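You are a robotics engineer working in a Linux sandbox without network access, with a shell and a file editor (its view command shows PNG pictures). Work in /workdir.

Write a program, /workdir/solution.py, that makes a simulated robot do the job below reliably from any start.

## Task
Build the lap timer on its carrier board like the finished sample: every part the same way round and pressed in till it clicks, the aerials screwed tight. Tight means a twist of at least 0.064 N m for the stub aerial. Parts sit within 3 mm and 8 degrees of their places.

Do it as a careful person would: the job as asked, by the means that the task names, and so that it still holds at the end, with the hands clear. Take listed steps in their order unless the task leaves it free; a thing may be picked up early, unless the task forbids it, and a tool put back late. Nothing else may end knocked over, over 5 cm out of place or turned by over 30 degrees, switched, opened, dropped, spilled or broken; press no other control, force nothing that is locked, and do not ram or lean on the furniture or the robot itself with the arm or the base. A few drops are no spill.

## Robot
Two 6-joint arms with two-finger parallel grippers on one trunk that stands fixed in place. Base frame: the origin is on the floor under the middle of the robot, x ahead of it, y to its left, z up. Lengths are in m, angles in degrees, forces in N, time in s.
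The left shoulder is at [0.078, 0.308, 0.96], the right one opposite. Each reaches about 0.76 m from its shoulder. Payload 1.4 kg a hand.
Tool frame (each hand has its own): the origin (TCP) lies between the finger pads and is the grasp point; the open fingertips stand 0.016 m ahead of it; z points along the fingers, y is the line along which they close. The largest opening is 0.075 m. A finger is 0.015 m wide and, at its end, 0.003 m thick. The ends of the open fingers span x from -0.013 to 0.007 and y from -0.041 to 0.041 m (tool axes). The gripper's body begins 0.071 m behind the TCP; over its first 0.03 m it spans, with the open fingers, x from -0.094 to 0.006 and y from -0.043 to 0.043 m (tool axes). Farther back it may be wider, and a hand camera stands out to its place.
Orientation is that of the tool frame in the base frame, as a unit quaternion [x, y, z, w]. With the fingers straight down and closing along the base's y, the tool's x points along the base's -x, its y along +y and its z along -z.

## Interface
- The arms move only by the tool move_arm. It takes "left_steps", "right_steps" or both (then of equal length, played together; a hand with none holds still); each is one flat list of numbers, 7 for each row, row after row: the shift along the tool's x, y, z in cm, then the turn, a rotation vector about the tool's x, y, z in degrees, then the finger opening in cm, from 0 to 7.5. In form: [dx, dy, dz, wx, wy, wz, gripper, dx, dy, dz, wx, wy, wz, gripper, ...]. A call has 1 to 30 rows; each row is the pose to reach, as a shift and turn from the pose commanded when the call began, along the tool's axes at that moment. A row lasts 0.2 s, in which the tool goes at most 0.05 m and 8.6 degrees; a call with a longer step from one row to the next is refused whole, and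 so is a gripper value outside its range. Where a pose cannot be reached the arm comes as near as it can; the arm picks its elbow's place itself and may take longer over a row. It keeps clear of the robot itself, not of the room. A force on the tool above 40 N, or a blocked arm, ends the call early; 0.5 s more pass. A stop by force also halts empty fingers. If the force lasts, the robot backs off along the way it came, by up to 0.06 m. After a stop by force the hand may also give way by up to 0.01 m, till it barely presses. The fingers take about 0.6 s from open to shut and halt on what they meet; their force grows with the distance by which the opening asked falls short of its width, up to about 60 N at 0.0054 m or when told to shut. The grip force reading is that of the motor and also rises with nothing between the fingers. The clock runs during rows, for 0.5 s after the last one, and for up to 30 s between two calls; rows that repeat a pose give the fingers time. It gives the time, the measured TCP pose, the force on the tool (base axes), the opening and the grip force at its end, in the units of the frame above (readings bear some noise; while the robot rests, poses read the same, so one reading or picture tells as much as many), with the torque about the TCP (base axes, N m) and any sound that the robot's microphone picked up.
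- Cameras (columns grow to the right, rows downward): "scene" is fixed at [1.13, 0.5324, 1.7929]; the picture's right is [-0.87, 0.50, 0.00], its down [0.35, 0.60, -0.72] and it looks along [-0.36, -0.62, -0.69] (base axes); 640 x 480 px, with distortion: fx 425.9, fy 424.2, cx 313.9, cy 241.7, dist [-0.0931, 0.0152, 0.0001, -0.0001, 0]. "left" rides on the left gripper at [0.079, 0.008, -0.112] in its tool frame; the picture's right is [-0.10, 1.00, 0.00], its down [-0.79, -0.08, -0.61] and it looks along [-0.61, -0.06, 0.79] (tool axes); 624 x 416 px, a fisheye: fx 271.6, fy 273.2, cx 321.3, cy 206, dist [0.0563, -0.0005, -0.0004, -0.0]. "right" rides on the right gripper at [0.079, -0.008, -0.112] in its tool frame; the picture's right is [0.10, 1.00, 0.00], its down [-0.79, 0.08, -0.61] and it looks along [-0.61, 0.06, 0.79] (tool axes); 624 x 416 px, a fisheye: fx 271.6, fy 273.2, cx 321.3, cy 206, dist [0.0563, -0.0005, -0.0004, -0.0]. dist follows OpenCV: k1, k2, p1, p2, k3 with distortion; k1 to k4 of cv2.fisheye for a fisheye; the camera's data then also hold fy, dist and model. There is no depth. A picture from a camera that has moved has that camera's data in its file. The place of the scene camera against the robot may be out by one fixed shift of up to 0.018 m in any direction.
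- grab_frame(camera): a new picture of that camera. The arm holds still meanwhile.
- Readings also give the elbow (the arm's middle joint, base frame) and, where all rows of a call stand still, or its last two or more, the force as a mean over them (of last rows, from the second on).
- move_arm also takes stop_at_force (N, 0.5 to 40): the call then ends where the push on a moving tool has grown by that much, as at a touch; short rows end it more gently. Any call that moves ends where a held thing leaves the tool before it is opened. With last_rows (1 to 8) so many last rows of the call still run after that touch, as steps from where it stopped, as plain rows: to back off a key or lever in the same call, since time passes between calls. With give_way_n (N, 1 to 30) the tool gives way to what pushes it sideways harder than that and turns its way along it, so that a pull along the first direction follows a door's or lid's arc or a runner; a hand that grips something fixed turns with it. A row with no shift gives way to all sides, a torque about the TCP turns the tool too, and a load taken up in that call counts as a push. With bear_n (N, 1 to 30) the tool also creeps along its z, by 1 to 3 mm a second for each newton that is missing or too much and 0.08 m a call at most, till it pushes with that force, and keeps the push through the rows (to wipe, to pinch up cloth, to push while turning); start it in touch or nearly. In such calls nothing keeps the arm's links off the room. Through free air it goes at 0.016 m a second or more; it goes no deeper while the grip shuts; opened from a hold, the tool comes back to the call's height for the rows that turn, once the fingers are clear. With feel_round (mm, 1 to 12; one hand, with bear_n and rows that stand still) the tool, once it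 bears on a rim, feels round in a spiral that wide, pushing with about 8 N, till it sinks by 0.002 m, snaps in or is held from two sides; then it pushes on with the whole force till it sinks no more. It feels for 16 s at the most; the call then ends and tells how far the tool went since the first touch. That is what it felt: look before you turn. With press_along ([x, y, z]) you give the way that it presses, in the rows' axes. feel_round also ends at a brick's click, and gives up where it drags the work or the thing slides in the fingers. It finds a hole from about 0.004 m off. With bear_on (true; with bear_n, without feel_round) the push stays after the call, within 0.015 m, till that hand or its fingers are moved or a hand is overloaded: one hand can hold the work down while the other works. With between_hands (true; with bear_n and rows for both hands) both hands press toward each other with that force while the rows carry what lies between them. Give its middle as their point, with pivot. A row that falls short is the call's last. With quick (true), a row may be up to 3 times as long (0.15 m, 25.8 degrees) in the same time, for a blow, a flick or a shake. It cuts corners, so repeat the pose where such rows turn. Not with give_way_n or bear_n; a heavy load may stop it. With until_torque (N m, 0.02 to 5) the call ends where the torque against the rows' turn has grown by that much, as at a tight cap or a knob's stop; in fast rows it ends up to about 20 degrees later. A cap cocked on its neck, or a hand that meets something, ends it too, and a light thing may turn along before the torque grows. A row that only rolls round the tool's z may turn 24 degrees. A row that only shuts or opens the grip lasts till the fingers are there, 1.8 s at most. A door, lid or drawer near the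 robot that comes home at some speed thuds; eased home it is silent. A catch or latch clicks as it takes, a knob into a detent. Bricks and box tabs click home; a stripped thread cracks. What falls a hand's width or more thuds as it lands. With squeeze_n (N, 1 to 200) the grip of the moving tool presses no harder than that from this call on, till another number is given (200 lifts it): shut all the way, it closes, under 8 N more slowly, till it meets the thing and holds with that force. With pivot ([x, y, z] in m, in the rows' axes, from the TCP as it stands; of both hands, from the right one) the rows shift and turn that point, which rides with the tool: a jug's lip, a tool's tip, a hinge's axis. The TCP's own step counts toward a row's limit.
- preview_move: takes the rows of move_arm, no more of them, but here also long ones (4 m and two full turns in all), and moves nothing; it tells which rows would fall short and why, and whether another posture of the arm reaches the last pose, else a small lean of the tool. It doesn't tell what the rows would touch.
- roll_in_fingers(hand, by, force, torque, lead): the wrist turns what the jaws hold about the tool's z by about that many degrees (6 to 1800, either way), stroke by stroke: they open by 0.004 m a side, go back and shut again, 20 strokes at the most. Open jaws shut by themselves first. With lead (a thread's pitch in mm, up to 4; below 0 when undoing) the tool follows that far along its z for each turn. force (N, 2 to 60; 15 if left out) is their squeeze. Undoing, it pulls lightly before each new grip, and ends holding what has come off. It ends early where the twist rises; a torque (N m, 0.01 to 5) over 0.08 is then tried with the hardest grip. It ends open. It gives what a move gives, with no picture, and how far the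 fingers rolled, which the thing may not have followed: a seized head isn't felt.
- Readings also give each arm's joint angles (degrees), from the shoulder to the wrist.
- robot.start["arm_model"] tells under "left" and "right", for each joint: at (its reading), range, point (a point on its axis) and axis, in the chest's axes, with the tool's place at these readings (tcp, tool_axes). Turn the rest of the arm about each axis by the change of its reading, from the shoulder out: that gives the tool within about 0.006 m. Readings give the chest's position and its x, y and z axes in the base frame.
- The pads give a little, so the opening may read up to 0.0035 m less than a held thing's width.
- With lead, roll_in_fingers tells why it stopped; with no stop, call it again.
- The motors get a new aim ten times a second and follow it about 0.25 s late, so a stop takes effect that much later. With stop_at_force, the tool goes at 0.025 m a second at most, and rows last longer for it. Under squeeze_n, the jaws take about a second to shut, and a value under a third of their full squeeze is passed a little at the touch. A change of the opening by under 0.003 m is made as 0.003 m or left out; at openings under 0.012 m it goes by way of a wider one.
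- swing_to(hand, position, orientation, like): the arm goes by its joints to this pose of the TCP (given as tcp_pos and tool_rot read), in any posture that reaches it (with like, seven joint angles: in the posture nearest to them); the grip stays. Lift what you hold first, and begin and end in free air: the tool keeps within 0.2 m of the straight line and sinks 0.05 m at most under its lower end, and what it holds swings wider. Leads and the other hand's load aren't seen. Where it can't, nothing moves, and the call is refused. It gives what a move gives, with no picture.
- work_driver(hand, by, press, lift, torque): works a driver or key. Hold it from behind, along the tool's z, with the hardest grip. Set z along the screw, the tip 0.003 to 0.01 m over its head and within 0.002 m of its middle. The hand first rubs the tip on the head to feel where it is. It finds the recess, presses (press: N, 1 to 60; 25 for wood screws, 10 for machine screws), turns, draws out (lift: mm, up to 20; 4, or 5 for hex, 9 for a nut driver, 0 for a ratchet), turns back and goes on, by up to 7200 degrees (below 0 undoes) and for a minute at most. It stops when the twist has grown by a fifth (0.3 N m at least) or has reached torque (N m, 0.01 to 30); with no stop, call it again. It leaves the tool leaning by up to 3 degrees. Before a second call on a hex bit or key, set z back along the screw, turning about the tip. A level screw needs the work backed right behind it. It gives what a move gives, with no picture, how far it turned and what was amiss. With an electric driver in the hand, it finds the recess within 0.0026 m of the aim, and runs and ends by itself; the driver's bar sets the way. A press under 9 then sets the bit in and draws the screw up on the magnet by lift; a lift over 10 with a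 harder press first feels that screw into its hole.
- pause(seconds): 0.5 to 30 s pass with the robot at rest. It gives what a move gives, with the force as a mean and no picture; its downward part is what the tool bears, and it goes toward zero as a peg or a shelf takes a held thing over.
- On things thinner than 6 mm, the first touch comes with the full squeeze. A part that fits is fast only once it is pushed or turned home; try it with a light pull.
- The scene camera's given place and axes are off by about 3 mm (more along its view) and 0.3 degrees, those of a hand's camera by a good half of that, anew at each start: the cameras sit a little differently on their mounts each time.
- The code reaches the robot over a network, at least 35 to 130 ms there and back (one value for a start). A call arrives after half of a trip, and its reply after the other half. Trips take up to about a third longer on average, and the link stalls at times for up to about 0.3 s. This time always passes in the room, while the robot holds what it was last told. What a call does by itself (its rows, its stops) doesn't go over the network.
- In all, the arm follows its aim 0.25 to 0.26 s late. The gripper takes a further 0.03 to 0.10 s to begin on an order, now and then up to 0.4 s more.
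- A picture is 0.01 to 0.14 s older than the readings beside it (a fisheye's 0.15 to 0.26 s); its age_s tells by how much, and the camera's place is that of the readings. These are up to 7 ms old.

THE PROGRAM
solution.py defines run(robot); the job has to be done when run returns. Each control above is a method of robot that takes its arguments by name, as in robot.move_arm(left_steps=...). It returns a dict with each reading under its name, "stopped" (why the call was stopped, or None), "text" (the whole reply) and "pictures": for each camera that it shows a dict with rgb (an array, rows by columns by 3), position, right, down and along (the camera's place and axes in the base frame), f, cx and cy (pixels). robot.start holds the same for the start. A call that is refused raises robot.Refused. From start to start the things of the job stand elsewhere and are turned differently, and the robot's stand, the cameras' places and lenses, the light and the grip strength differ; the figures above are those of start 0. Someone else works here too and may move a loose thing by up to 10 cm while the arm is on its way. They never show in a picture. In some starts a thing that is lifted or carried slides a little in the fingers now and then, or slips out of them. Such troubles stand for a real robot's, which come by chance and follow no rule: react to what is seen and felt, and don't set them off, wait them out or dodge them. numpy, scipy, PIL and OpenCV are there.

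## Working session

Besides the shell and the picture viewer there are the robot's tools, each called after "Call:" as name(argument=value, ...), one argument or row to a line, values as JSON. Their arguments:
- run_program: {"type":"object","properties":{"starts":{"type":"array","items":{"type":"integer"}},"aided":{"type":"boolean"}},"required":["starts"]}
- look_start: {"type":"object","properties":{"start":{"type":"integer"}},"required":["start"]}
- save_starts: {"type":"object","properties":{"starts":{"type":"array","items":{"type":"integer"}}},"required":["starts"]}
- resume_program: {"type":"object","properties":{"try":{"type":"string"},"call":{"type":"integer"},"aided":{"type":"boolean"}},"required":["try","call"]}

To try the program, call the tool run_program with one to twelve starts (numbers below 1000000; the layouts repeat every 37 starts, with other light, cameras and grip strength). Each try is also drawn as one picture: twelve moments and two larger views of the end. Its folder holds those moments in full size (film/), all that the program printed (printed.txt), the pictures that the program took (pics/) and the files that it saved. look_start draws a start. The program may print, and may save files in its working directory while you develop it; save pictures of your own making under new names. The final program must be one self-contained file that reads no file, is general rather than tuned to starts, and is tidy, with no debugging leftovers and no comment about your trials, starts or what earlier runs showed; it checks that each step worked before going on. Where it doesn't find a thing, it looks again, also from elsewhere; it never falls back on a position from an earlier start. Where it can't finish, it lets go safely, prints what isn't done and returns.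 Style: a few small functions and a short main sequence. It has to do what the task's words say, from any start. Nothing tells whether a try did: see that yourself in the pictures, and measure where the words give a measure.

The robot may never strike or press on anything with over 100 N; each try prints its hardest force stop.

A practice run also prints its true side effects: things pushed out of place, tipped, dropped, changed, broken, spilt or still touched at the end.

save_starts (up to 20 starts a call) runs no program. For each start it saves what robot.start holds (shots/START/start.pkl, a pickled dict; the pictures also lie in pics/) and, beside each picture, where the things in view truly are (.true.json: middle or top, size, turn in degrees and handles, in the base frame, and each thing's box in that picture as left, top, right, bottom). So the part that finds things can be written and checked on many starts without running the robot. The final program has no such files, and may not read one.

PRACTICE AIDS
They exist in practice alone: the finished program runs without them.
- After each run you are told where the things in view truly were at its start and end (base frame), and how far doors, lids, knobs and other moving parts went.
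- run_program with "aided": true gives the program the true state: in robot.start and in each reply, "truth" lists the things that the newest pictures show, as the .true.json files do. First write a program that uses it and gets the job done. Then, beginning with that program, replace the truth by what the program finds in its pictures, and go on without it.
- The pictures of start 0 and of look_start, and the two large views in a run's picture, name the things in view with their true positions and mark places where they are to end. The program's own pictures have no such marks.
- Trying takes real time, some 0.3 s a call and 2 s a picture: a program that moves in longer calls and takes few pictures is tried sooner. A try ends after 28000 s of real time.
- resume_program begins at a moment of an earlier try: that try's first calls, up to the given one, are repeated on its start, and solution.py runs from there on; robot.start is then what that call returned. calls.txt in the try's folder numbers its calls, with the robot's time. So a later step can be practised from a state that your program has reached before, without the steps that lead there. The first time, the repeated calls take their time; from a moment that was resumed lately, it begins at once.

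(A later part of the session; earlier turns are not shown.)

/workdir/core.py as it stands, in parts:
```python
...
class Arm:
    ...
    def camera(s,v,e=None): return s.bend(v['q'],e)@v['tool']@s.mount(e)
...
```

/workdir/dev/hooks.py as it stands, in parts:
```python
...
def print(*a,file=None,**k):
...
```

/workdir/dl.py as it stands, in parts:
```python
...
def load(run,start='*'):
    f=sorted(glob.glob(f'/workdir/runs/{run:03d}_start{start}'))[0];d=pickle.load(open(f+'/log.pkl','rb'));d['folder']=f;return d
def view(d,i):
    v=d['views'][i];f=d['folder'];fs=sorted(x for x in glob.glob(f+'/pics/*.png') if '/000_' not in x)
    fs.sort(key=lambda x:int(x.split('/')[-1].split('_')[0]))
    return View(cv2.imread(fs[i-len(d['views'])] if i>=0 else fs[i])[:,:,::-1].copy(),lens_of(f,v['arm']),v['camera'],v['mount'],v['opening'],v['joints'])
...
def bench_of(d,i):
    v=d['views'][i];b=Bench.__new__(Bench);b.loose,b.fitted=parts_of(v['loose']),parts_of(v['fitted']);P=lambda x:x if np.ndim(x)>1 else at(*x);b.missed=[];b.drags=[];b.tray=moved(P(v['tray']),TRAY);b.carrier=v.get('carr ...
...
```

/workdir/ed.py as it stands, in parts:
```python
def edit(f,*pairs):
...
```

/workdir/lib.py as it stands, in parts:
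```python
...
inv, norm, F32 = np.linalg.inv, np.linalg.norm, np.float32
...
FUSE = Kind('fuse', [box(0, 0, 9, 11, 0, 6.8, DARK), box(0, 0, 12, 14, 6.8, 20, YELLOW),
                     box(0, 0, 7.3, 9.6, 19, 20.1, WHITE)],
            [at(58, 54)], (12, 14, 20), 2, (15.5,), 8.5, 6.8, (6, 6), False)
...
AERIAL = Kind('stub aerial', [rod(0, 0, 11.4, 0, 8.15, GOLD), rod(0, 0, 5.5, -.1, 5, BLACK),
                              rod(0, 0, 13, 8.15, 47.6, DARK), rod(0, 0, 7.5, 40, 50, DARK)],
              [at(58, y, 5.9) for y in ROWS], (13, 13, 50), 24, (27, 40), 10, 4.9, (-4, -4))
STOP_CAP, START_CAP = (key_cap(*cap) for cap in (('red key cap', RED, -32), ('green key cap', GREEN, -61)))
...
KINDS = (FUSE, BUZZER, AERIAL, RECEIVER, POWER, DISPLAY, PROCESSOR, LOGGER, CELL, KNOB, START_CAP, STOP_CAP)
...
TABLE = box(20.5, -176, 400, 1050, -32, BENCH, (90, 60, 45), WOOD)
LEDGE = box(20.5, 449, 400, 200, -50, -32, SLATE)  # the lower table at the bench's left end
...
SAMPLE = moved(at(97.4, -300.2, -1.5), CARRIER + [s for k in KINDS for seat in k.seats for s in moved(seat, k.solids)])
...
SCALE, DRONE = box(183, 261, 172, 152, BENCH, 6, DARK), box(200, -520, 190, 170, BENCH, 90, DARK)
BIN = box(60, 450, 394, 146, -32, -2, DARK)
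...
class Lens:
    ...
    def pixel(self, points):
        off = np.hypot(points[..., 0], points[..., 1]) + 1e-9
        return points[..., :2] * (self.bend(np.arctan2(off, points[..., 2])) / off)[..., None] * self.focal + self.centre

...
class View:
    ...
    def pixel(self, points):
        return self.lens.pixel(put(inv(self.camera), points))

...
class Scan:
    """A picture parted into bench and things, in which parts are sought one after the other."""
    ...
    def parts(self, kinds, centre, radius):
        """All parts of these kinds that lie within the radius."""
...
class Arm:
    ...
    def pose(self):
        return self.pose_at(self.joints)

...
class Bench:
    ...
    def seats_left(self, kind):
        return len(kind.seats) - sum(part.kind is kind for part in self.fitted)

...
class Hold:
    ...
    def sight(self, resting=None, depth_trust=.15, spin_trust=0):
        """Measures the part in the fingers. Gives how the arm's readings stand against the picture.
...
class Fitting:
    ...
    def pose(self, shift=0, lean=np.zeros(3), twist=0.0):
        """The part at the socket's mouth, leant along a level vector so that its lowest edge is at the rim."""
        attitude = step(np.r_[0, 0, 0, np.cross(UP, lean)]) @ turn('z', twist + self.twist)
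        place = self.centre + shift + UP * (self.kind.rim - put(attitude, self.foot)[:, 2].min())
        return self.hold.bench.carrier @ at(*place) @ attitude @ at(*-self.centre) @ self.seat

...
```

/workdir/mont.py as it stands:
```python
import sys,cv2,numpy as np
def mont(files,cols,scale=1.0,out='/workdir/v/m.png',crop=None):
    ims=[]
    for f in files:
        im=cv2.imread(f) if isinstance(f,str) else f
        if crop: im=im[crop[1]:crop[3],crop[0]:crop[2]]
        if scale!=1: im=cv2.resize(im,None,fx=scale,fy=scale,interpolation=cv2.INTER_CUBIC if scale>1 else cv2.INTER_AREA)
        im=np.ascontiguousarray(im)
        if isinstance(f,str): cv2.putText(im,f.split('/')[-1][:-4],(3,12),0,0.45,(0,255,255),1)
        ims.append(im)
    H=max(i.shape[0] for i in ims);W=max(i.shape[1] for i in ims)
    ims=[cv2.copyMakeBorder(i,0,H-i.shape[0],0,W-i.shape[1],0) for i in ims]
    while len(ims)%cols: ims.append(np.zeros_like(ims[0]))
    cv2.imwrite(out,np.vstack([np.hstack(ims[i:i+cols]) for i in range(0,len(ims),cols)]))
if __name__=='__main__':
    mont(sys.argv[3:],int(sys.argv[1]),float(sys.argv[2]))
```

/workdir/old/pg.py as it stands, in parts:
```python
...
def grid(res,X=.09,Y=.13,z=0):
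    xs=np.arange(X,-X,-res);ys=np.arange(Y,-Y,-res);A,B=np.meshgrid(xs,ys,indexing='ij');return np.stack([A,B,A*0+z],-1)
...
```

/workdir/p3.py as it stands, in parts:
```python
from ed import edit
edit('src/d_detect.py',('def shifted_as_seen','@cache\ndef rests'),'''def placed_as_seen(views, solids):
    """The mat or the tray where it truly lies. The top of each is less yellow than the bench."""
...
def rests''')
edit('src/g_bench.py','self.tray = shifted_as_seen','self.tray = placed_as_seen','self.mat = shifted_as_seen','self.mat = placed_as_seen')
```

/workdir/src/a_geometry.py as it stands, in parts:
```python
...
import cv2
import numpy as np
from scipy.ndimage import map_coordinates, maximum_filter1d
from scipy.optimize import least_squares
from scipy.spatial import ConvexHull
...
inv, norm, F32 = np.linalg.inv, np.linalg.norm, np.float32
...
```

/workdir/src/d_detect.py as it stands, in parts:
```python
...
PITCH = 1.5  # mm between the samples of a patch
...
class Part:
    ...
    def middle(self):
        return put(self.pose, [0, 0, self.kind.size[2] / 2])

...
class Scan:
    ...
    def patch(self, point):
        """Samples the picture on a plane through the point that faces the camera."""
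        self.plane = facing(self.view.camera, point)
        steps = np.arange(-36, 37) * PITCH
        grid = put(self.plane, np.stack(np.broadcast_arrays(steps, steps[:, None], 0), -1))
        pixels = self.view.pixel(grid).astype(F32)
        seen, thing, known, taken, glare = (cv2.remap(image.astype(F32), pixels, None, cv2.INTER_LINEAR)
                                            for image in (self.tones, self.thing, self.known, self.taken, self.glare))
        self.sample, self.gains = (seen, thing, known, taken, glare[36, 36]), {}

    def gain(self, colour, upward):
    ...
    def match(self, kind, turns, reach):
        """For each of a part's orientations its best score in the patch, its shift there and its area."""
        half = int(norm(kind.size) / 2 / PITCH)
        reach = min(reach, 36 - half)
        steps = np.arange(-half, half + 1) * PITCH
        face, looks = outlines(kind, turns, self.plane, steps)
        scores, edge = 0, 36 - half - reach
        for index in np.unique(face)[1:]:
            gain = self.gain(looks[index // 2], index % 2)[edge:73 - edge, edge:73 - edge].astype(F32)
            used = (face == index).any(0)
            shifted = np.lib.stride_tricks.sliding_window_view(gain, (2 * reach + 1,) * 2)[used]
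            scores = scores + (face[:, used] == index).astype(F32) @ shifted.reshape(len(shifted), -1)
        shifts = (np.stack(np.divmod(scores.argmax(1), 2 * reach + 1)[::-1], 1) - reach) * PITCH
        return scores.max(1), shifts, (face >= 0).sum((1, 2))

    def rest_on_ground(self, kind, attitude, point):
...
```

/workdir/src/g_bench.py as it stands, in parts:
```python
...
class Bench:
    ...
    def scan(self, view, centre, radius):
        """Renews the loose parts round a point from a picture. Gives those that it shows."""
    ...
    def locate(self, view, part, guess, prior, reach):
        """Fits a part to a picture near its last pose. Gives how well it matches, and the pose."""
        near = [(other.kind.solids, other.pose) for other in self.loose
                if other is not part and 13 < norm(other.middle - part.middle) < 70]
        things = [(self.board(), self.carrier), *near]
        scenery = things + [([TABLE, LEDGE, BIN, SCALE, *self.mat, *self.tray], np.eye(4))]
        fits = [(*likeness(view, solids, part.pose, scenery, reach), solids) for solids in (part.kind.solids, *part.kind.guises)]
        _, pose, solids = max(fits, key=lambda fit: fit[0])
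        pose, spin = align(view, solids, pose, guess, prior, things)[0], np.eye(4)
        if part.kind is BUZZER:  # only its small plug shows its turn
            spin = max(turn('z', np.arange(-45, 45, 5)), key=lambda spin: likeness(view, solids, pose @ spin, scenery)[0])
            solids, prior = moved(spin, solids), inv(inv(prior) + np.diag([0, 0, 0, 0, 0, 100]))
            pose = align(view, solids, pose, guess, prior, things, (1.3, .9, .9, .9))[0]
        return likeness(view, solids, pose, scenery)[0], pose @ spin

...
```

```bash
cd /workdir; for r in 024 025 026 027 028 029 030 031 032 033; do for d in runs/${r}_*; do [ -f $d/trace.txt ] && echo "$(basename $d) $(head -1 $d/trace.txt | cut -d']' -f1) .. $(grep '^\[' $d/trace.txt | tail -1 | cut -d']' -f1)"; done; done | cut -c1-100
```

```text
024_start0 [76 130 158/1 .. [180 291 536/15
025_start0 [21 24 70/8 .. [215 374 808/71
025_start1 [21 26 64/7 .. [192 400 784/57
025_start10 [21 26 64/6 .. [199 402 783/102
025_start14 [21 24 58/6 .. [412 735 1526/131
025_start2 [21 25 70/7 .. [195 382 771/56
025_start23 [21 26 73/7 .. [48 88 205/31
025_start3 [21 25 60/7 .. [158 296 627/62
025_start4 [21 24 84/12 .. [195 416 819/73
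025_start5 [21 23 67/7 .. [153 280 614/64
025_start6 [21 27 57/7 .. [218 391 858/66
025_start7 [21 25 55/6 .. [201 366 781/57
025_start9 [21 26 58/6 .. [316 513 1215/76
026_start0 [13 21 43/5 .. [63 110 165/5
026_start10 [11 17 38/5 .. [39 74 108/5
026_start14 [11 17 34/5 .. [39 74 110/5
026_start7 [13 22 42/5 .. [55 118 166/5
027_start2 [261 2 75/1 .. [261 2 75/1
028_start114 [21 24 60/6 .. [1109 2404 5820/385
028_start153 [21 24 71/7 .. [1143 2453 5953/333
028_start191 [21 24 72/6 .. [1105 2412 5997/350
028_start231 [21 24 66/6 .. [1181 2443 5876/335
028_start269 [21 26 69/6 .. [939 1864 4541/434
028_start310 [21 26 67/6 .. [768 1543 3215/400
028_start349 [21 25 72/6 .. [863 2414 5779/952
028_start37 [21 24 69/7 .. [1288 2497 5863/355
028_start38 [21 26 63/7 .. [833 1805 4210/287
028_start393 [21 24 68/6 .. [902 1911 4217/301
028_start434 [21 26 69/6 .. [1101 2517 5949/433
028_start76 [21 25 63/7 .. [1141 2556 6196/395
029_start483 [23 34 75/7 .. [573 1211 2709/232
029_start490 [23 36 74/7 .. [632 1283 2824/148
029_start493 [23 34 69/8 .. [552 1172 2563/280
029_start494 [23 34 83/7 .. [433 1185 2736/639
029_start495 [23 34 82/7 .. [527 1158 2554/336
029_start497 [23 33 64/7 .. [606 1178 2717/199
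029_start503 [23 35 83/7 .. [558 1161 2607/170
029_start504 [23 33 62/7 .. [569 1152 2616/176
029_start508 [23 33 78/7 .. [611 1269 2799/186
029_start511 [23 33 63/7 .. [574 1195 2546/251
029_start515 [23 35 64/7 .. [660 1327 3043/183
029_start516 [23 34 80/7 .. [635 1226 2834/213
030_start562 [23 33 73/7 .. [1399 3179 7263/998
030_start566 [23 34 70/6 .. [1235 2660 5869/518
030_start567 [23 33 70/7 .. [1420 3534 8174/1437
030_start569 [23 32 63/6 .. [1380 3513 7709/1432
030_start571 [23 32 63/6 .. [1501 3541 7841/1237
030_start572 [23 32 71/6 .. [1504 3556 8396/1104
030_start574 [23 33 70/7 .. [1064 2258 5226/369
030_start577 [23 33 73/7 .. [1384 3660 8320/1522
030_start579 [23 31 65/6 .. [1171 3513 8386/1978
030_start581 [23 35 73/6 .. [1597 3613 7739/807
030_start585 [23 34 73/7 .. [1455 3020 6618/457
030_start588 [23 34 72/7 .. [1171 3026 6966/1108
033_start631 [23 37 117/14 .. [1272 2717 6883/623
033_start632 [23 36 117/15 .. [1053 2318 6157/485
033_start637 [23 37 118/14 .. [1191 2849 7685/961
033_start639 [23 37 118/13 .. [1407 2935 7384/661
033_start642 [23 36 106/13 .. [1121 2375 6639/530
033_start643 [23 35 114/14 .. [1547 3593 9016/1450
033_start645 [23 37 114/13 .. [1462 3574 8368/1194
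033_start649 [23 38 122/13 .. [1334 3608 8666/1474
033_start651 [23 35 96/13 .. [1540 3537 8487/1183
033_start653 [23 36 115/13 .. [1432 3225 8071/1026
033_start654 [23 36 123/13 .. [1562 3513 9765/1167
033_start662 [23 35 119/14 .. [1013 2174 6234/419
```

```bash
cd /workdir; export OMP_NUM_THREADS=1 OPENBLAS_NUM_THREADS=1; python sm.py 033 | cut -c1-330 | tail -n +118
```

```text
== 033_start645
  42@98 fuse DRAG [54 lay badly and was drag] DRAG [64 lay badly and was drag] [68 is not where it was] SEAR [111 loose fuse was found]
  111@536 buzze T20 >st T45 >45 h x h x h x h x >st [217 did not go into its so] T45 >45 h x !!
  257@904 aeria T-30 >60 h h h S
  436@1247 aeria T-34 >50 h S
  572@1523 aeria T60 >st T-30 >60 h h h h S
  812@1956 aeria T45 >st T-30 >st T40 >st T50 >st T50 >50 h h S
  1052@2434 recei T40 >40 h !
  1077@2491 recei T36 >35 h !
  1102@2544 recei T15 >st T45 >45 h !
  1147@2649 recei T45 >st T30 >30 h !
  1192@2751 power T54 [1203 does not hold the powe] T1 >st T-33 >st T40 >40 h h x x DRAG [1300 lay badly and was drag] DRAG [1311 lay badly and was drag] T51 [1320 did not get down to th] T40 [1330 does not hold the powe] T43 [1340 did not get down to th] BLOC [1346 knob is not where it w] DRAG [1356 did not get down to th] T54 
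  1377@3394 displ T-1 >st T36 >35 h !!
  1421@3485 proce T41 >40 h h !!
  END 1462 calls 3574s wall 8368 cpu 1194
== 033_start649
  42@102 fuse T5 >st T-40 >50 h !
  86@238 buzze T40 >40 h x !!
  126@340 aeria T-40 >50 h S
  279@626 aeria T-29 >60 h h h h (held) (held) >st [355 did not go onto its st] T-39 >50 h S
  538@1152 aeria DRAG [548 lay badly and was drag] [553 is not where it was] T29 [563 did not get down to th] DRAG [573 lay badly and was drag] T19 >st T-30 >60 h h S
  758@1644 aeria DRAG [769 lay badly and was drag] [773 is not where it was] DRAG [781 does not lie as it did] [785 is not where it was] DRAG [795 lay badly and was drag] [799 is not where it was] SEAR T11 [829 does not hold the stub] [833 is not where it was] SEAR T-5 [850 does not hold the stub] [854 is not where it was] SEAR 
  899@2505 recei T45 >45 h !
  924@2564 recei T50 >50 h !
  949@2621 recei T35 >35 h !
  974@2674 recei T24 >st T40 >40 h !
  1017@2776 power T-1 >st T25 >25 h !
  1060@2862 displ T30 >30 h !
  1085@2910 proce BLOC [1092 knob is not where it w] BLOC [1100 knob is not where it w] BLOC [1107 knob is not where it w] T35 >35 h !
  1132@3191 logge T9 >st T35 >35 h !
  1174@3270 cell T-5 >-5 h !
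  1195@3316 cell T15 >st T10 >10 h !
  1233@3389 green T40 >40 h !!
  1260@3445 red T34 >35 h x h x h h x (held)
  END 1334 calls 3608s wall 8666 cpu 1474
== 033_start651
  42@97 fuse T-0 >st T-35 >55 h !
  86@225 buzze T40 >40 h x !!
  126@322 aeria T-30 >60 h S
  262@588 aeria T0 >st T-40 >50 h S
  402@881 aeria T-10 >st T-40 >50 h CARR S
  555@1166 aeria T35 >st T-40 >50 h <601 limit> <605 limit> [610 arm was stopped on its] T33 [620 does not hold the stub] [624 is not where it was] T29 [635 does not hold the stub] T24 (held) [647 does not come up] T30 [658 does not hold the stub] DRAG [669 lay badly and was drag] T35 (held) [682 does not come up] T30 [692 does 
  723@1718 recei T40 >40 CARR h !
  749@1779 recei T-0 >st T20 >20 h !
  792@1888 recei T30 >30 h !
  818@1950 recei T30 >st T20 >20 h !
  861@2035 power T15 >15 h !!
  888@2094 displ T26 >25 h !
  913@2140 proce T-1 >st T10 >10 h !
  956@2230 logge T0 >st T10 >10 h !
  1000@2321 cell T5 >5 h !
  1020@2359 cell T15 >st T0 >0 h !
  1057@2436 green DRAG [1067 key cap lay badly and ] T-25 >st T-30 >60 >st [1107 key cap has shifted in] T-5 >-5 h x h >st >st [1158 arm was stopped on its] T15 >15 CARR >st [1180 key cap cannot go in a] T25 >25 h !
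  1205@2752 red T-0 >0 h x h x x x x x x x CARR x x x x CARR x x x
  1385@3154 knob T20 >20 h !!
  1421@3227 aeria T24 (held) [1434 does not come up] DRAG [1445 lay badly and was drag] [1449 is not where it was] CARR T25 [1458 did not get down to th] T32 [1468 does not hold the stub] [1472 is not where it was] DRAG [1482 lay badly and was drag] T19 (held) [1494 does not come up] T30 [1504 does not hold the stub] T40 (held) 
  END 1540 calls 3537s wall 8487 cpu 1183
== 033_start653
  42@99 fuse SEAR [79 loose fuse was found]
  79@379 buzze T45 >45 h x !!
  118@472 aeria T-0 >st T-35 >55 h h S
  303@825 aeria T30 >st T-30 >60 h S
  474@1152 aeria T0 >st T-35 >55 h S
  646@1466 aeria T29 >st T20 >st T-40 >50 h CARR S
  837@1859 recei T-0 >st T45 >45 h !
  880@1974 recei T10 >st T50 >50 h h !
  936@2122 recei T-0 >st T40 >40 h !
  979@2216 recei T10 >st T40 >40 h x h !
  1039@2348 power T30 >30 h !
  1065@2398 displ T-0 >st T30 >30 h !!
  1108@2487 proce T0 >st T35 >35 h !
  1150@2564 logge T35 >35 h !
  1175@2612 cell T-10 >-10 h !
  1196@2658 cell [1200 is not where it was] [1202 cannot be reached wher] [1204 cannot be reached wher] [1206 cannot be reached wher] [1208 cannot be reached wher] [1210 cannot be reached wher] [1212 cannot be reached wher] [1214 cannot be reached wher] [1216 cannot be reached wher] [1218 cannot be reached wher] [1220 cannot be 
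  1226@2760 green T30 >30 h !
  1253@2820 red T25 >25 h !
  1279@2871 knob T35 >35 h !
  1304@2915 fuse SEAR T45 >st T-35 >55 h !
  1375@3089 cell [1377 cannot be reached wher] [1379 cannot be reached wher] [1381 cannot be reached wher] [1383 cannot be reached wher] [1385 cannot be reached wher] [1387 cannot be reached wher] [1389 cannot be reached wher] [1391 cannot be reached wher] [1393 cannot be reached wher] [1395 cannot be reached wher] [1397 cannot 
  1403@3154 cell [1405 cannot be reached wher] [1407 cannot be reached wher] [1409 cannot be reached wher] [1411 cannot be reached wher] [1413 cannot be reached wher] [1415 cannot be reached wher] [1417 cannot be reached wher] [1419 cannot be reached wher] [1421 cannot be reached wher] [1423 cannot be reached wher] [1425 cannot 
  END 1432 calls 3225s wall 8071 cpu 1026
== 033_start654
  42@98 fuse T15 >st T-40 >50 h !
  86@230 buzze T40 >40 h !!
  113@296 aeria T-24 >65 h S
  267@593 aeria T15 >st T-40 >50 h S
  438@924 aeria T25 >st T-30 >60 h S
  609@1230 aeria DRAG [620 lay badly and was drag] T15 >st T-40 >50 h S
  790@1598 recei T45 >45 <816 limit> h CARR h x h x x DRAG [880 lay badly and was drag] [883 cannot be reached wher] BLOC [887 cannot be reached wher] BLOC [891 cannot be reached wher] BLOC [895 cannot be reached wher] BLOC DRAG [908 lay badly and was drag] T40 >40 h h h h >st [979 did not go into its so] T50 >50 h h !
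  1017@2248 recei T46 >45 h h x h x x BLOC DRAG [1103 lay badly and was drag] BLOC DRAG [1117 lay badly and was drag] T11 >st T40 >40 h h h h >st [1205 did not go into its so] T51 >50 h h h h >st [1276 did not go into its so] T51 >50 h h h h >st [1347 did not go into its so] T40 >40 h h h h >st [1419 did not go into its so] T50 
  END 1562 calls 3513s wall 9765 cpu 1167
== 033_start662
  42@93 fuse T-20 >st T-35 >55 h !
  87@220 buzze T14 >15 h x !!
  122@308 aeria T-0 >st T-30 >60 h S
  252@581 aeria T30 >st T-30 >60 h S
  381@857 aeria T15 >st T-25 >65 h S
  504@1110 aeria T-25 >65 h S
  610@1334 recei T10 >10 >st [633 cannot go in as it is ] T30 >30 h !
  658@1439 recei T20 >20 h !
  683@1488 recei T20 >20 h !
  708@1535 recei T20 >20 h !
  735@1597 power T5 >5 h !
  761@1645 displ T5 >5 h x h x h !
  816@1762 proce T5 >5 h !!
  843@1827 logge T10 >10 h !
  868@1878 cell T-0 >0 h !
  888@1916 cell T-15 >st T-0 >0 h !
  925@1989 green T0 >5 h x !!
  961@2069 red T5 >5 h !
  987@2124 knob T5 >5 h !
  END 1013 calls 2174s wall 6234 cpu 419
```

```bash
cd /workdir; cat z4.py; echo ------; cat a8.py; echo ------; cat ev.py; echo -----; tail -15 ev_new.log; cat ed.py; cat build.py
```

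```text
from a8 import *
ims=debug(33,639,274,[72,165,-6])+debug(33,645,23,[12,-222,-5])+debug(33,649,151,[103,168,-5])+debug(33,653,20,[80,-161,-6])
mont(ims,6)
------
from dl import *
import sys,lib
def debug(run,st,i,P,radius=125,centre=None):
    d=load(run,st);b=bench_of(d,i);V=view(d,i);V.information=d['views'][i]['information'];P=np.array(P,float)
    S=Scan(b,V);kinds=[k for k in KINDS if b.seats_left(k)]
    S.patch(P);G=sorted((g for k in kinds for g in S.guesses(k)),key=lambda g:-g[0])
    print('==',st,i,'dist %.0f'%norm(origin(V.camera)-P),'info',V.information is not None)
    for g in G[:6]:
        s,p=S.polish(*g[1:]);q=p.quality;m=b.refine(V,p,3);print('  %s rough %.0f score %.0f q %.2f m %.2f'%(p.kind.name,g[0],s,q,m),p.middle,'up %.1f'%p.pose[2,2])
    ims=[close(V,P,40,200)]
    for a in (S.thing,S.known):
        W=View(np.repeat((a*255).astype(np.uint8)[...,None],3,2),V.lens,V.camera,V.mount,V.opening,V.joints);ims.append(close(W,P,40,200))
    return ims
if __name__=='__main__':
    mont(debug(29,511,112,[69,-145,-5])+debug(29,511,122,[69,-145,-5])+debug(29,511,124,[69,-145,-5])+debug(29,511,5,[69,-145,-5])+debug(29,493,33,[79,163,-6])+debug(29,493,31,[79,163,-6])+debug(29,493,18,[79,163,-6]),6)
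------
from dl import *
from multiprocessing import Pool
import re,sys,os
def jobs(runs):
    J=[]
    for r in runs:
        for f in sorted(glob.glob(f'/workdir/runs/{r:03d}_start*')):
            st=f.split('start')[-1]
            if not glob.glob(f+'/log.pkl'): continue
            S=[(int(m.group(1)),np.array(m.group(2).split(),float)) for m in re.finditer(r'scan v(\d+) \[([^\]]*)\]',open(f+'/trace.txt').read())]
            J.append((r,st,S))
    return J
def one(x):
    run,st,S=x;d=load(run,st);out=[];TB=np.round((-d['base'][:2,3])/50)*50+[1.5,0];seen=set()
    mat=placed_as_seen([view(d,i) for i in range(S[4][0]-3,S[4][0]+1)],MAT);tray=placed_as_seen([view(d,i) for i in range(S[8][0]-2,S[8][0]+1)],TRAY)
    for n,(i,c) in enumerate(S):
        if n<9: i=i-(4-n if n<5 else 8-n)
        rad=125 if n<9 else 60
        if n>=9 and (c[2]==0 or any(norm(c-o)<12 for o in seen)): continue
        if n>=9: seen.add(tuple(c))
        if not d['views'][i]['truth'] or (n<9 and 'close' in sys.argv) : continue
        v=view(d,i);b=bench_of(d,S[n][0] if n>=9 else min(S[8][0]+1,len(d['views'])-1));b.fitted=bench_of(d,i).fitted;b.loose=[];b.mat=mat;b.tray=tray;v.information=d['views'][i]['information']
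        b.scan(v,c,rad);P=b.loose;truth=d['views'][i]['truth']
        T=[(NAMES[t['name']],np.multiply(t['centre'],1e3)-[*TB,771.6],t) for t in truth if t['name'] in NAMES]
        T=[t for t in T if abs(t[1][0])>73 or abs(t[1][1])>113];used=set()
        for k,m,t in T:
            q=[p for p in P if norm((p.middle-m)[:2])<16];px=v.pixel(m+np.array([[a,b,0] for a in(-14,14) for b in(-14,14)])).astype(int)
            vis=(px>=0).all() and (px<[624,416]).all() and v.clear[px[:,1],px[:,0]].all()
            q.sort(key=lambda p:norm(p.middle-m));tag=f'{run}/{st}'
            if q:
                p=q[0];used.add(p);tilt=np.degrees(np.arccos(np.clip(p.pose[2,2],-1,1)))
                if p.kind is not k: r='kind:'+p.kind.name
                elif k is not CELL and min(abs(tilt-t['tilt']),abs(180-tilt-t['tilt']) if t['tilt']==90 else 999)>25: r=f"tilt {tilt:.0f} vs {t['tilt']}"
                elif k.symmetry==1 and t['tilt']<45 and abs((np.degrees(np.arctan2(p.pose[1,0],p.pose[0,0]))-t['yaw']-90+180)%360-180)>15: r='yaw'
                elif abs(p.middle[2]-m[2])>3.2: r='z%.0f'%(p.middle[2]-m[2])
                else: r='ok'
                out.append((tag,i,k.name,r,vis,p.quality,close(v,m,35,96),close(drawn(v,[(p.kind.solids,p.pose)]),m,35,96),rad) if r!='ok' else (tag,i,k.name,r,vis,p.quality,0,0,rad))
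            elif vis and norm((m-c)[:2])<rad-15:
                Sc=Scan(b,v);out.append((tag,i,k.name,'miss',vis,0,close(v,m,35,96),close(View(np.uint8(np.dstack([Sc.thing*255]*3)),v.lens,v.camera,v.mount,v.opening,v.joints),m,35,96),rad))
        for p in P:
            if p not in used and not(p.kind in(STOP_CAP,START_CAP,KNOB,AERIAL) and len(truth)>=16 and p.quality>.2 and (abs(p.middle[0])>73 or abs(p.middle[1])>113)): out.append((tag,i,p.kind.name,'extra',True,p.quality,close(v,p.middle,35,96),close(drawn(v,[(p.kind.solids,p.pose)]),p.middle,35,96),rad))
    return out
if __name__=='__main__':
    R=sum(Pool(2).map(one,jobs([int(a) for a in sys.argv[1:] if a.isdigit()]),1),[]);ims=[];pickle.dump(R,open(os.environ.get('OUT','ev.pkl'),'wb'))
    for k in KINDS:
        q=[r[5] for r in R if r[2]==k.name and r[3]=='ok' and r[4]];print(k.name[:8],len(q),np.percentile(q,[0,10,50]) if q else '',end='; ')
    for r in sorted(R,key=lambda r:(r[3][:1],r[2])):
        if r[3]!='ok':
            im=np.vstack(r[6:8]);cv2.putText(im,f'{r[0][3:]}.{r[1]} {r[2][:7]}',(1,10),0,.36,(255,0,0),1);cv2.putText(im,f'{r[3][:11]} {r[5]:.2f}',(1,106),0,.36,(0,0,255),1);ims.append(im)
    print(len(ims));mont(ims[:70],14)
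-----
fuse 34 [0.3  0.47 0.68]; buzzer 31 [0.46 0.66 0.75]; stub aer 142 [0.49 0.69 0.86]; video re 121 [0.3  0.56 0.74]; power mo 20 [0.45 0.58 0.78]; display 19 [0.57 0.82 0.9 ]; processo 33 [0.4  0.5  0.72]; logger 30 [0.41 0.51 0.78]; cell 55 [0.45 0.79 0.94]; menu kno 0 ; green ke 0 ; red key  3 [0.99 1.   1.05]; 19

real	9m30.035s
user	17m54.802s
sys	0m2.281s
def edit(f,*pairs):
    s=open(f).read()
    for a,b in zip(pairs[::2],pairs[1::2]):
        if isinstance(a,tuple):
            i=s.index(a[0]);j=s.index(a[1],i) if a[1] else len(s);s=s[:i]+b+s[j:]
        else:
            assert s.count(a)==1,(a,s.count(a));s=s.replace(a,b)
    open(f,'w').write(s)
"""build.py [extra dev file ...]: concatenates src/*.py (+ dev files) into solution.py; lib.py = src only"""
import sys,glob
src=''.join(open(f).read() for f in sorted(glob.glob('/workdir/src/*.py')))
src=src.rstrip('\n')+'\n'
open('/workdir/lib.py','w').write(src)
open('/workdir/solution.py','w').write(src+''.join('\n\n'+open(f).read() for f in sys.argv[1:]))
```

```bash
cd /workdir; export OMP_NUM_THREADS=1 OPENBLAS_NUM_THREADS=1; python build.py; time python z4.py; cat dl.py
```

```text
== 639 274 dist 187 info True
  green key cap rough 16 score 26 q 0.42 m 0.66 [ 76.6  164.96  -4.36] up 0.0
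  green key cap rough 16 score 26 q 0.42 m 0.66 [ 76.59 164.96  -4.36] up -0.0
  green key cap rough 16 score 19 q 0.20 m 0.69 [ 76.91 165.13  -6.27] up 1.0
== 645 23 dist 175 info False
  fuse rough 53 score 54 q 0.34 m 0.60 [  12.44 -220.22   -5.47] up 0.0
  fuse rough 51 score 53 q 0.34 m 0.65 [  10.58 -220.28   -5.14] up 0.0
  fuse rough 47 score 46 q 0.29 m 0.20 [   9.1  -218.47   -1.58] up -1.0
  fuse rough 45 score 46 q 0.28 m 0.28 [  11.45 -219.65   -1.52] up -1.0
  stub aerial rough 22 score 22 q 0.11 m 0.35 [  11.96 -225.87    3.54] up -0.1
  menu knob rough 13 score 11 q 0.06 m -0.36 [   8.15 -216.54   -3.64] up 1.0
== 649 151 dist 193 info True
  stub aerial rough 86 score 88 q 0.33 m 0.60 [ 99.56 174.34  -4.99] up 0.0
  display rough 86 score 73 q 0.24 m 0.41 [104.34 172.77  -4.52] up 1.0
  display rough 79 score 53 q 0.18 m 0.28 [ 97.4  171.32  -1.27] up 1.0
  stub aerial rough 78 score 79 q 0.31 m 0.60 [104.65 166.83  -5.11] up 0.0
  display rough 68 score 92 q 0.31 m 0.53 [ 86.53 166.86   2.06] up 1.0
  display rough 68 score 50 q 0.18 m 0.48 [100.69 171.11  -6.96] up 1.0
== 653 20 dist 500 info True
  fuse rough 0 score -6 q -0.05 m 0.00 [ 116.81 -178.47   -5.31] up 0.0
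  fuse rough 0 score -7 q -0.05 m 0.00 [ 117.02 -178.71   -5.45] up 0.0
  fuse rough 0 score -6 q -0.05 m 0.00 [ 116.95 -178.63   -5.41] up 0.0
  buzzer rough 0 score -6 q -0.05 m 0.00 [ 114.69 -175.99   -3.75] up 0.0
  buzzer rough 0 score -6 q -0.05 m 0.00 [ 114.69 -175.99   -3.75] up 0.0
  buzzer rough 0 score -6 q -0.05 m 0.00 [ 114.69 -175.99   -3.75] up 0.0
from lib import *
import pickle,glob,json,common_dev
from mont import mont
np.set_printoptions(precision=2,suppress=True,linewidth=170,legacy='1.25')
_L={}
def lens_of(folder,arm):
    if (folder,arm) not in _L:
        j=json.load(open(sorted(glob.glob(f'{folder}/pics/*_{arm}.json'))[0]));j['rgb']=np.zeros((416,624,3));_L[folder,arm]=Lens(j)
    return _L[folder,arm]
def load(run,start='*'):
    f=sorted(glob.glob(f'/workdir/runs/{run:03d}_start{start}'))[0];d=pickle.load(open(f+'/log.pkl','rb'));d['folder']=f;return d
def view(d,i):
    v=d['views'][i];f=d['folder'];fs=sorted(x for x in glob.glob(f+'/pics/*.png') if '/000_' not in x)
    fs.sort(key=lambda x:int(x.split('/')[-1].split('_')[0]))
    return View(cv2.imread(fs[i-len(d['views'])] if i>=0 else fs[i])[:,:,::-1].copy(),lens_of(f,v['arm']),v['camera'],v['mount'],v['opening'],v['joints'])
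def ortho(v,x0,x1,y0,y1,z,res,grid=0):
    X,Y=np.meshgrid(np.arange(x1,x0,-res),np.arange(y1,y0,-res),indexing='ij')
    uv=v.pixel(np.stack([X,Y,0*X+z],-1)).astype(F32);im=cv2.remap(v.rgb[:,:,::-1].copy(),uv,None,cv2.INTER_CUBIC)
    if grid:
        for x in np.arange(np.ceil(x0/grid)*grid,x1,grid):
            for y in np.arange(np.ceil(y0/grid)*grid,y1,grid): cv2.circle(im,(int((y1-y)/res),int((x1-x)/res)),2 if x%100==0 and y%100==0 else 1,(255,255,0),-1)
    return im
def close(v,P,half=25,size=150):
    z=np.array(P,float)-origin(v.camera);z/=norm(z);x=np.cross(z,[0,0,1]);x/=norm(x);y=np.cross(z,x);k=np.linspace(-half,half,size)
    uv=v.pixel(P+k[None,:,None]*x+k[:,None,None]*y).astype(F32);return cv2.remap(v.rgb[:,:,::-1].copy(),uv,None,cv2.INTER_CUBIC)
def drawn(v,bodies,alpha=1):
    w=np.s_[0:416,0:624];D=Drawing(v.lens,[(s,inv(v.camera)@p) for s,p in bodies],w);R=mean4(D.colours[D.face]);a=mean4((D.face>0).astype(F32))[...,None]
    return View(np.clip(R if alpha==1 else v.rgb*(1-a*alpha)+R*a*alpha,0,255).astype(np.uint8),v.lens,v.camera,v.mount,v.opening,v.joints)
class FakeRobot:
    Refused=ValueError
    def swing_to(s,**k): raise ValueError
    def __init__(s,d):
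        st=int(d['folder'].split('start')[-1]);s.start=common_dev.start(st%37)
def rig_of(d):
    rig=Rig(FakeRobot(d));rig.base=d['base']
    for a in rig.arms: a.errors=np.r_[d['errors'][a.name],0,0][:17];a.tcp_sightings=d['tcp'][a.name];rig.sightings[a]=list(d['sightings'][a.name])
    return rig
NAMES={'video receiver module':RECEIVER,'green processor module':PROCESSOR,'purple logger module':LOGGER,'blue display module':DISPLAY,'red power module':POWER,'round buzzer':BUZZER,'yellow fuse':FUSE,'round cell':CELL,'stub aerial':AERIAL,'red key cap':STOP_CAP,'green key cap':START_CAP,'menu knob':KNOB}
def centre_of(v):
    c=v.camera;r=(c@turn('x',19))[:3,2];return origin(c)-origin(c)[2]*r/r[2]
def parts_of(L): return [Part(KINDS[k],*p) for k,*p in L]
FURN=height_map([TABLE,LEDGE,*FIXTURES])
def bench_of(d,i):
    v=d['views'][i];b=Bench.__new__(Bench);b.loose,b.fitted=parts_of(v['loose']),parts_of(v['fitted']);P=lambda x:x if np.ndim(x)>1 else at(*x);b.missed=[];b.drags=[];b.tray=moved(P(v['tray']),TRAY);b.carrier=v.get('carrier',np.eye(4));b.failures=[];b.furniture=FURN;b.mat=moved(P(v.get('mat',(0,0,0))),MAT);b.rig=type('R',(),{})();b.update();return b
def fitpics(d,fits,half=22,size=130):
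    ims=[]
    for f in fits:
        v=view(d,f['view']);k=KINDS[f['kind']];m=put(f['pose'],[0,0,k.size[2]/2]);b=bench_of(d,f['view']);h=half*max(k.size)/24 if half<30 else half
        im=np.vstack([close(v,m,h,size),close(drawn(v,[(k.solids,f['pose']),(b.board(),b.carrier),(v.hand[:4],v.tool)]),m,h,size)])
        cv2.putText(im,f"{d['folder'].split('start')[-1]}.{f['view']} m{f['match']:.2f}",(1,10),0,.38,(255,255,0),1);ims.append(im)
    return ims
real	0m6.465s
user	0m5.805s
sys	0m0.440s
```

View /workdir/v/m.png

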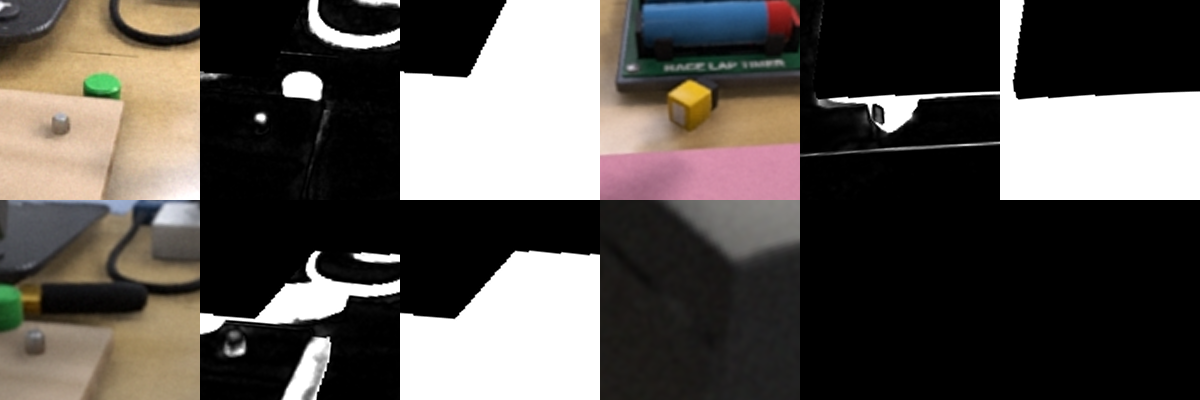

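```bash
cd /workdir; export OMP_NUM_THREADS=1 OPENBLAS_NUM_THREADS=1; cat > e34a.py <<'E'
from ed import edit
edit('src/d_detect.py',
'''        """Samples the picture on a plane through the point that faces the camera."""
''','''        """Samples the picture on a plane through the point that faces the camera. Higher things in front hide it."""
''',
'''        seen, thing, known, taken, glare = (cv2.remap(image.astype(F32), pixels, None, cv2.INTER_LINEAR)
                                            for image in (self.tones, self.thing, self.known, self.taken, self.glare))
        self.sample, self.gains = (seen, thing, known, taken, glare[36, 36]), {}
''','''        images = self.tones, self.thing, self.known, self.taken, self.glare, self.points[..., 2]
        seen, thing, known, taken, glare, level = (cv2.remap(F32(image), pixels, None, cv2.INTER_LINEAR) for image in images)
        known *= level < np.maximum(grid[..., 2], point[2] - 1)
        self.sample, self.gains = (seen, thing, known, taken, glare[36, 36]), {}
''',
'''its shift there and its area."""''','''its shift there and its area in sight."""''',
'''            shifted = np.lib.stride_tricks.sliding_window_view(gain, (2 * reach + 1,) * 2)[used]
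''','''            shifted = sliding_window_view(gain, (2 * reach + 1,) * 2)[used]
''',
'''        shifts = (np.stack(np.divmod(scores.argmax(1), 2 * reach + 1)[::-1], 1) - reach) * PITCH
        return scores.max(1), shifts, (face >= 0).sum((1, 2))
''','''        rows, columns = np.divmod(scores.argmax(1), 2 * reach + 1)
        in_sight = sliding_window_view(self.sample[2].clip(.3), face.shape[1:])[rows + edge, columns + edge]
        return scores.max(1), (np.c_[columns, rows] - reach) * PITCH, (in_sight * (face >= 0)).sum((1, 2))
''')
edit('src/a_geometry.py','import numpy as np\n','import numpy as np\nfrom numpy.lib.stride_tricks import sliding_window_view\n')
edit('src/g_bench.py','[TABLE, LEDGE, BIN, SCALE, *self.mat, *self.tray]','[TABLE, LEDGE, BIN, SCALE, *SAMPLE[:2], *self.mat, *self.tray]')
E
PYTHONPATH=. python e34a.py; python build.py; python z4.py | head -20
cat > z7.py <<'E'
from dl import *
import re,sys
# replay scans of a run between calls a..b and list the parts of one kind found
def replay(run,st,a,b,kind):
    d=load(run,st)
    for m in re.finditer(r'\[(\d+) [^\]]*\] +scan v(\d+) \[([^\]]*)\]',open(d['folder']+'/trace.txt').read()):
        n,i,c=int(m.group(1)),int(m.group(2)),np.array(m.group(3).split(),float)
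        if a<=n<=b:
            v=view(d,i);B=bench_of(d,i);v.information=d['views'][i]['information']
            F=B.scan(v,c,125 if c[2]==0 else 60)
            print(st,n,i,c,[(p.middle.round(),round(p.quality,2),round(p.pose[2,2],1)) for p in F if p.kind is kind],flush=True)
if __name__=='__main__':
    replay(33,639,1201,1240,START_CAP);replay(33,645,60,112,FUSE);replay(33,649,770,860,AERIAL);replay(33,653,42,79,FUSE)
E
time python z7.py | grep -v '\[\]$'
```

```text
== 639 274 dist 187 info True
  green key cap rough 35 score 38 q 0.47 m 0.83 [ 76.51 165.08  -6.15] up 1.0
  green key cap rough 25 score 35 q 0.46 m 0.80 [ 75.14 164.76  -4.22] up 0.0
  green key cap rough 25 score 35 q 0.46 m 0.79 [ 75.46 164.65  -4.21] up -0.0
== 645 23 dist 175 info False
  fuse rough 53 score 54 q 0.46 m 0.81 [  12.73 -219.96   -5.46] up 0.0
  fuse rough 51 score 53 q 0.42 m 0.83 [  10.6  -220.26   -5.14] up 0.0
  fuse rough 47 score 46 q 0.41 m 0.39 [   9.1  -218.47   -1.58] up -1.0
  fuse rough 45 score 46 q 0.40 m 0.47 [  11.45 -219.65   -1.52] up -1.0
  stub aerial rough 22 score 22 q 0.20 m 0.53 [  11.96 -225.87    3.54] up -0.1
  menu knob rough 13 score 11 q 0.08 m 0.43 [   8.06 -216.93   -3.63] up 1.0
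== 649 151 dist 193 info True
  stub aerial rough 86 score 88 q 0.42 m 0.60 [ 99.56 174.34  -4.99] up 0.0
  display rough 86 score 73 q 0.33 m 0.41 [104.34 172.77  -4.52] up 1.0
  display rough 79 score 53 q 0.27 m 0.28 [ 97.4  171.32  -1.27] up 1.0
  stub aerial rough 79 score 80 q 0.36 m 0.57 [104.06 168.07  -5.16] up 0.0
  display rough 69 score 50 q 0.24 m 0.48 [100.69 171.11  -6.96] up 1.0
  display rough 68 score 92 q 0.39 m 0.53 [ 86.53 166.86   2.06] up 1.0
== 653 20 dist 500 info True
  fuse rough 0 score -6 q -0.17 m 0.00 [ 116.81 -178.47   -5.31] up 0.0
Still running in the background as job /tmp/bash_jobs.1000/75b370aa549d (pid 20824).
```

```bash
cat /tmp/bash_jobs.1000/75b370aa549d/stdout | tail -n +21; cat /tmp/bash_jobs.1000/75b370aa549d/stderr; ps aux --sort=-%cpu | head -5
```

```text
USER       PID %CPU %MEM    VSZ   RSS TTY      STAT START   TIME COMMAND
root     18264  0.8  0.0      0     0 ?        I    Dec25   4:38 [kdamond.0]
root         1  0.5  0.3  69528 15772 ?        S<Ll Dec25   6:04 /process_api --firecracker-init --addr 0.0.0.0:2024 --max-ws-buffer-size 32768 --block-local-connections --log-vsock-port 5002 --control-vsock-port 5001 --listen-vsock-port 2024 --tcp-readiness-only --auth-required
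```

```bash
cd /workdir; export OMP_NUM_THREADS=1 OPENBLAS_NUM_THREADS=1; kill 20837; sleep 1; cat /tmp/bash_jobs.1000/75b370aa549d/stdout | tail -n +21; cat > z7.py <<'E'
from dl import *
import re,sys,time
def replay(run,st,a,b,kind,near):
    d=load(run,st)
    for m in re.finditer(r'\[(\d+) [^\]]*\] +scan v(\d+) \[([^\]]*)\]',open(d['folder']+'/trace.txt').read()):
        n,i,c=int(m.group(1)),int(m.group(2)),np.array(m.group(3).split(),float)
        if a<=n<=b and norm(c[:2]-near)<(125 if c[2]==0 else 60):
            v=view(d,i);B=bench_of(d,i);v.information=d['views'][i]['information'];t=time.time()
            F=B.scan(v,c,125 if c[2]==0 else 60)
            print(st,n,i,c,'%.1fs'%(time.time()-t),[(p.kind.name[:5],p.middle.round(),round(p.quality,2),round(p.pose[2,2],1)) for p in F if p.kind is kind or p.quality<.5],flush=True)
if __name__=='__main__':
    C=[(33,639,1201,1240,START_CAP,[72,165]),(33,645,60,112,FUSE,[12,-222]),(33,649,770,860,AERIAL,[103,168]),(33,653,42,79,FUSE,[80,-161])]
    for k in sys.argv[1]: replay(*C[int(k)])
E
(timeout 100 python z7.py 02 > z7a.log &  timeout 100 python z7.py 13 > z7b.log; wait); cat z7a.log z7b.log | cut -c1-260
```

```text
639 1211 238 [ 10. 145.   0.] [(array([ 71., 163.,  -6.]), 0.46, 1.0)]
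645 66 23 [  11.8 -223.5   -5.7] [(array([  11., -220.,   -5.]), 0.43, 0.0)]
645 68 24 [  11.8 -223.5   -5.7] [(array([  13., -221.,   -6.]), 0.5, 0.0)]
645 70 25 [  10. -200.    0.] [(array([  11., -218.,   -6.]), 0.51, 0.0)]
645 72 26 [  10. -315.    0.] [(array([  11., -221.,   -6.]), 0.69, -0.0)]
649 773 152 [ 88.8 148.5  -0.8] [(array([102., 166.,  -5.]), 0.45, 0.0)]
649 775 153 [102.3 165.8  -5.3] [(array([106., 162.,  -7.]), 0.45, 0.0)]
649 785 156 [103.1 166.4  -4.2] [(array([102., 168.,  -5.]), 0.46, -0.0)]
649 787 157 [102.1 167.8  -5.4] [(array([103., 174.,  -6.]), 0.39, -0.0)]
649 799 160 [ 79.7 159.3  -1.1] [(array([100., 167.,  -5.]), 0.43, 0.0)]
649 801 161 [ 10. 145.   0.] [(array([101., 174.,  -5.]), 0.41, -0.0)]
649 803 162 [ 10. 260.   0.] [(array([102., 165.,  -5.]), 0.41, -0.1)]
649 819 169 [-110.  375.    0.] [(array([-110.,  357.,   -3.]), 0.31, 0.1), (array([-44., 357.,  -9.]), 0.32, -0.4)]
649 821 170 [-115.2  358.     4. ] [(array([-46., 357.,   3.]), 0.51, -0.5), (array([-98., 354.,  -5.]), 0.38, 0.3)]
649 833 173 [-88.8 351.2  -9. ] [(array([-79., 353., -11.]), 0.33, 0.2)]
639 1207 236 [ 10. 260.   0.] 1.7s []
639 1211 238 [ 10. 145.   0.] 2.2s [('green', array([ 71., 163.,  -6.]), 0.46, 1.0)]
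649 771 151 [ 88.8 148.5  -0.8] 31.6s []
649 773 152 [ 88.8 148.5  -0.8] 3.0s [('stub ', array([102., 166.,  -5.]), 0.45, 0.0), ('green', array([ 74., 175.,  -6.]), 0.4, 1.0)]
649 775 153 [102.3 165.8  -5.3] 4.5s [('stub ', array([106., 162.,  -7.]), 0.45, 0.0), ('green', array([ 80., 168.,  -6.]), 0.47, 1.0)]
649 783 155 [103.1 166.4  -4.2] 47.9s []
649 785 156 [103.1 166.4  -4.2] 3.3s [('stub ', array([102., 168.,  -5.]), 0.46, -0.0)]
645 66 23 [  11.8 -223.5   -5.7] 1.5s [('fuse', array([  11., -220.,   -5.]), 0.43, 0.0)]
645 68 24 [  11.8 -223.5   -5.7] 1.5s [('fuse', array([  13., -221.,   -6.]), 0.5, 0.0)]
645 70 25 [  10. -200.    0.] 4.0s [('fuse', array([  11., -218.,   -6.]), 0.51, 0.0)]
645 72 26 [  10. -315.    0.] 2.6s [('fuse', array([  11., -221.,   -6.]), 0.69, -0.0)]
645 74 27 [-110. -200.    0.] 16.2s []
653 63 28 [ 10. -85.   0.] 45.9s []
653 67 30 [  10. -200.    0.] 2.6s []
```

```bash
cd /workdir; export OMP_NUM_THREADS=1 OPENBLAS_NUM_THREADS=1; cat > z8.py <<'E'
from dl import *
import lib,time
def show(run,st,i,c,rad):
    d=load(run,st);v=view(d,i);B=bench_of(d,i);v.information=d['views'][i]['information'];S=Scan(B,v);peaks=[]
    S.best_part=lambda p,k:peaks.append(p)
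    S.parts([k for k in KINDS if B.seats_left(k)],np.array(c,float),rad)
    im=np.hstack([v.rgb[:,:,::-1],np.dstack([np.uint8(S.thing*255)]*3)]).copy()
    for p in peaks: cv2.circle(im,tuple((v.pixel(p)+[624,0]).astype(int)),3,(0,0,255),-1)
    print(st,i,len(peaks),v.information is not None);return im[40:330]
cv2.imwrite('v/m.png',np.vstack([show(33,649,151,[88.8,148.5,-.8],60),show(33,653,28,[10,-85,0],125),show(33,645,27,[-110,-200,0],125)]))
E
timeout 100 python z8.py
```

```text
649 151 22 True
653 28 30 True
645 27 30 False
```

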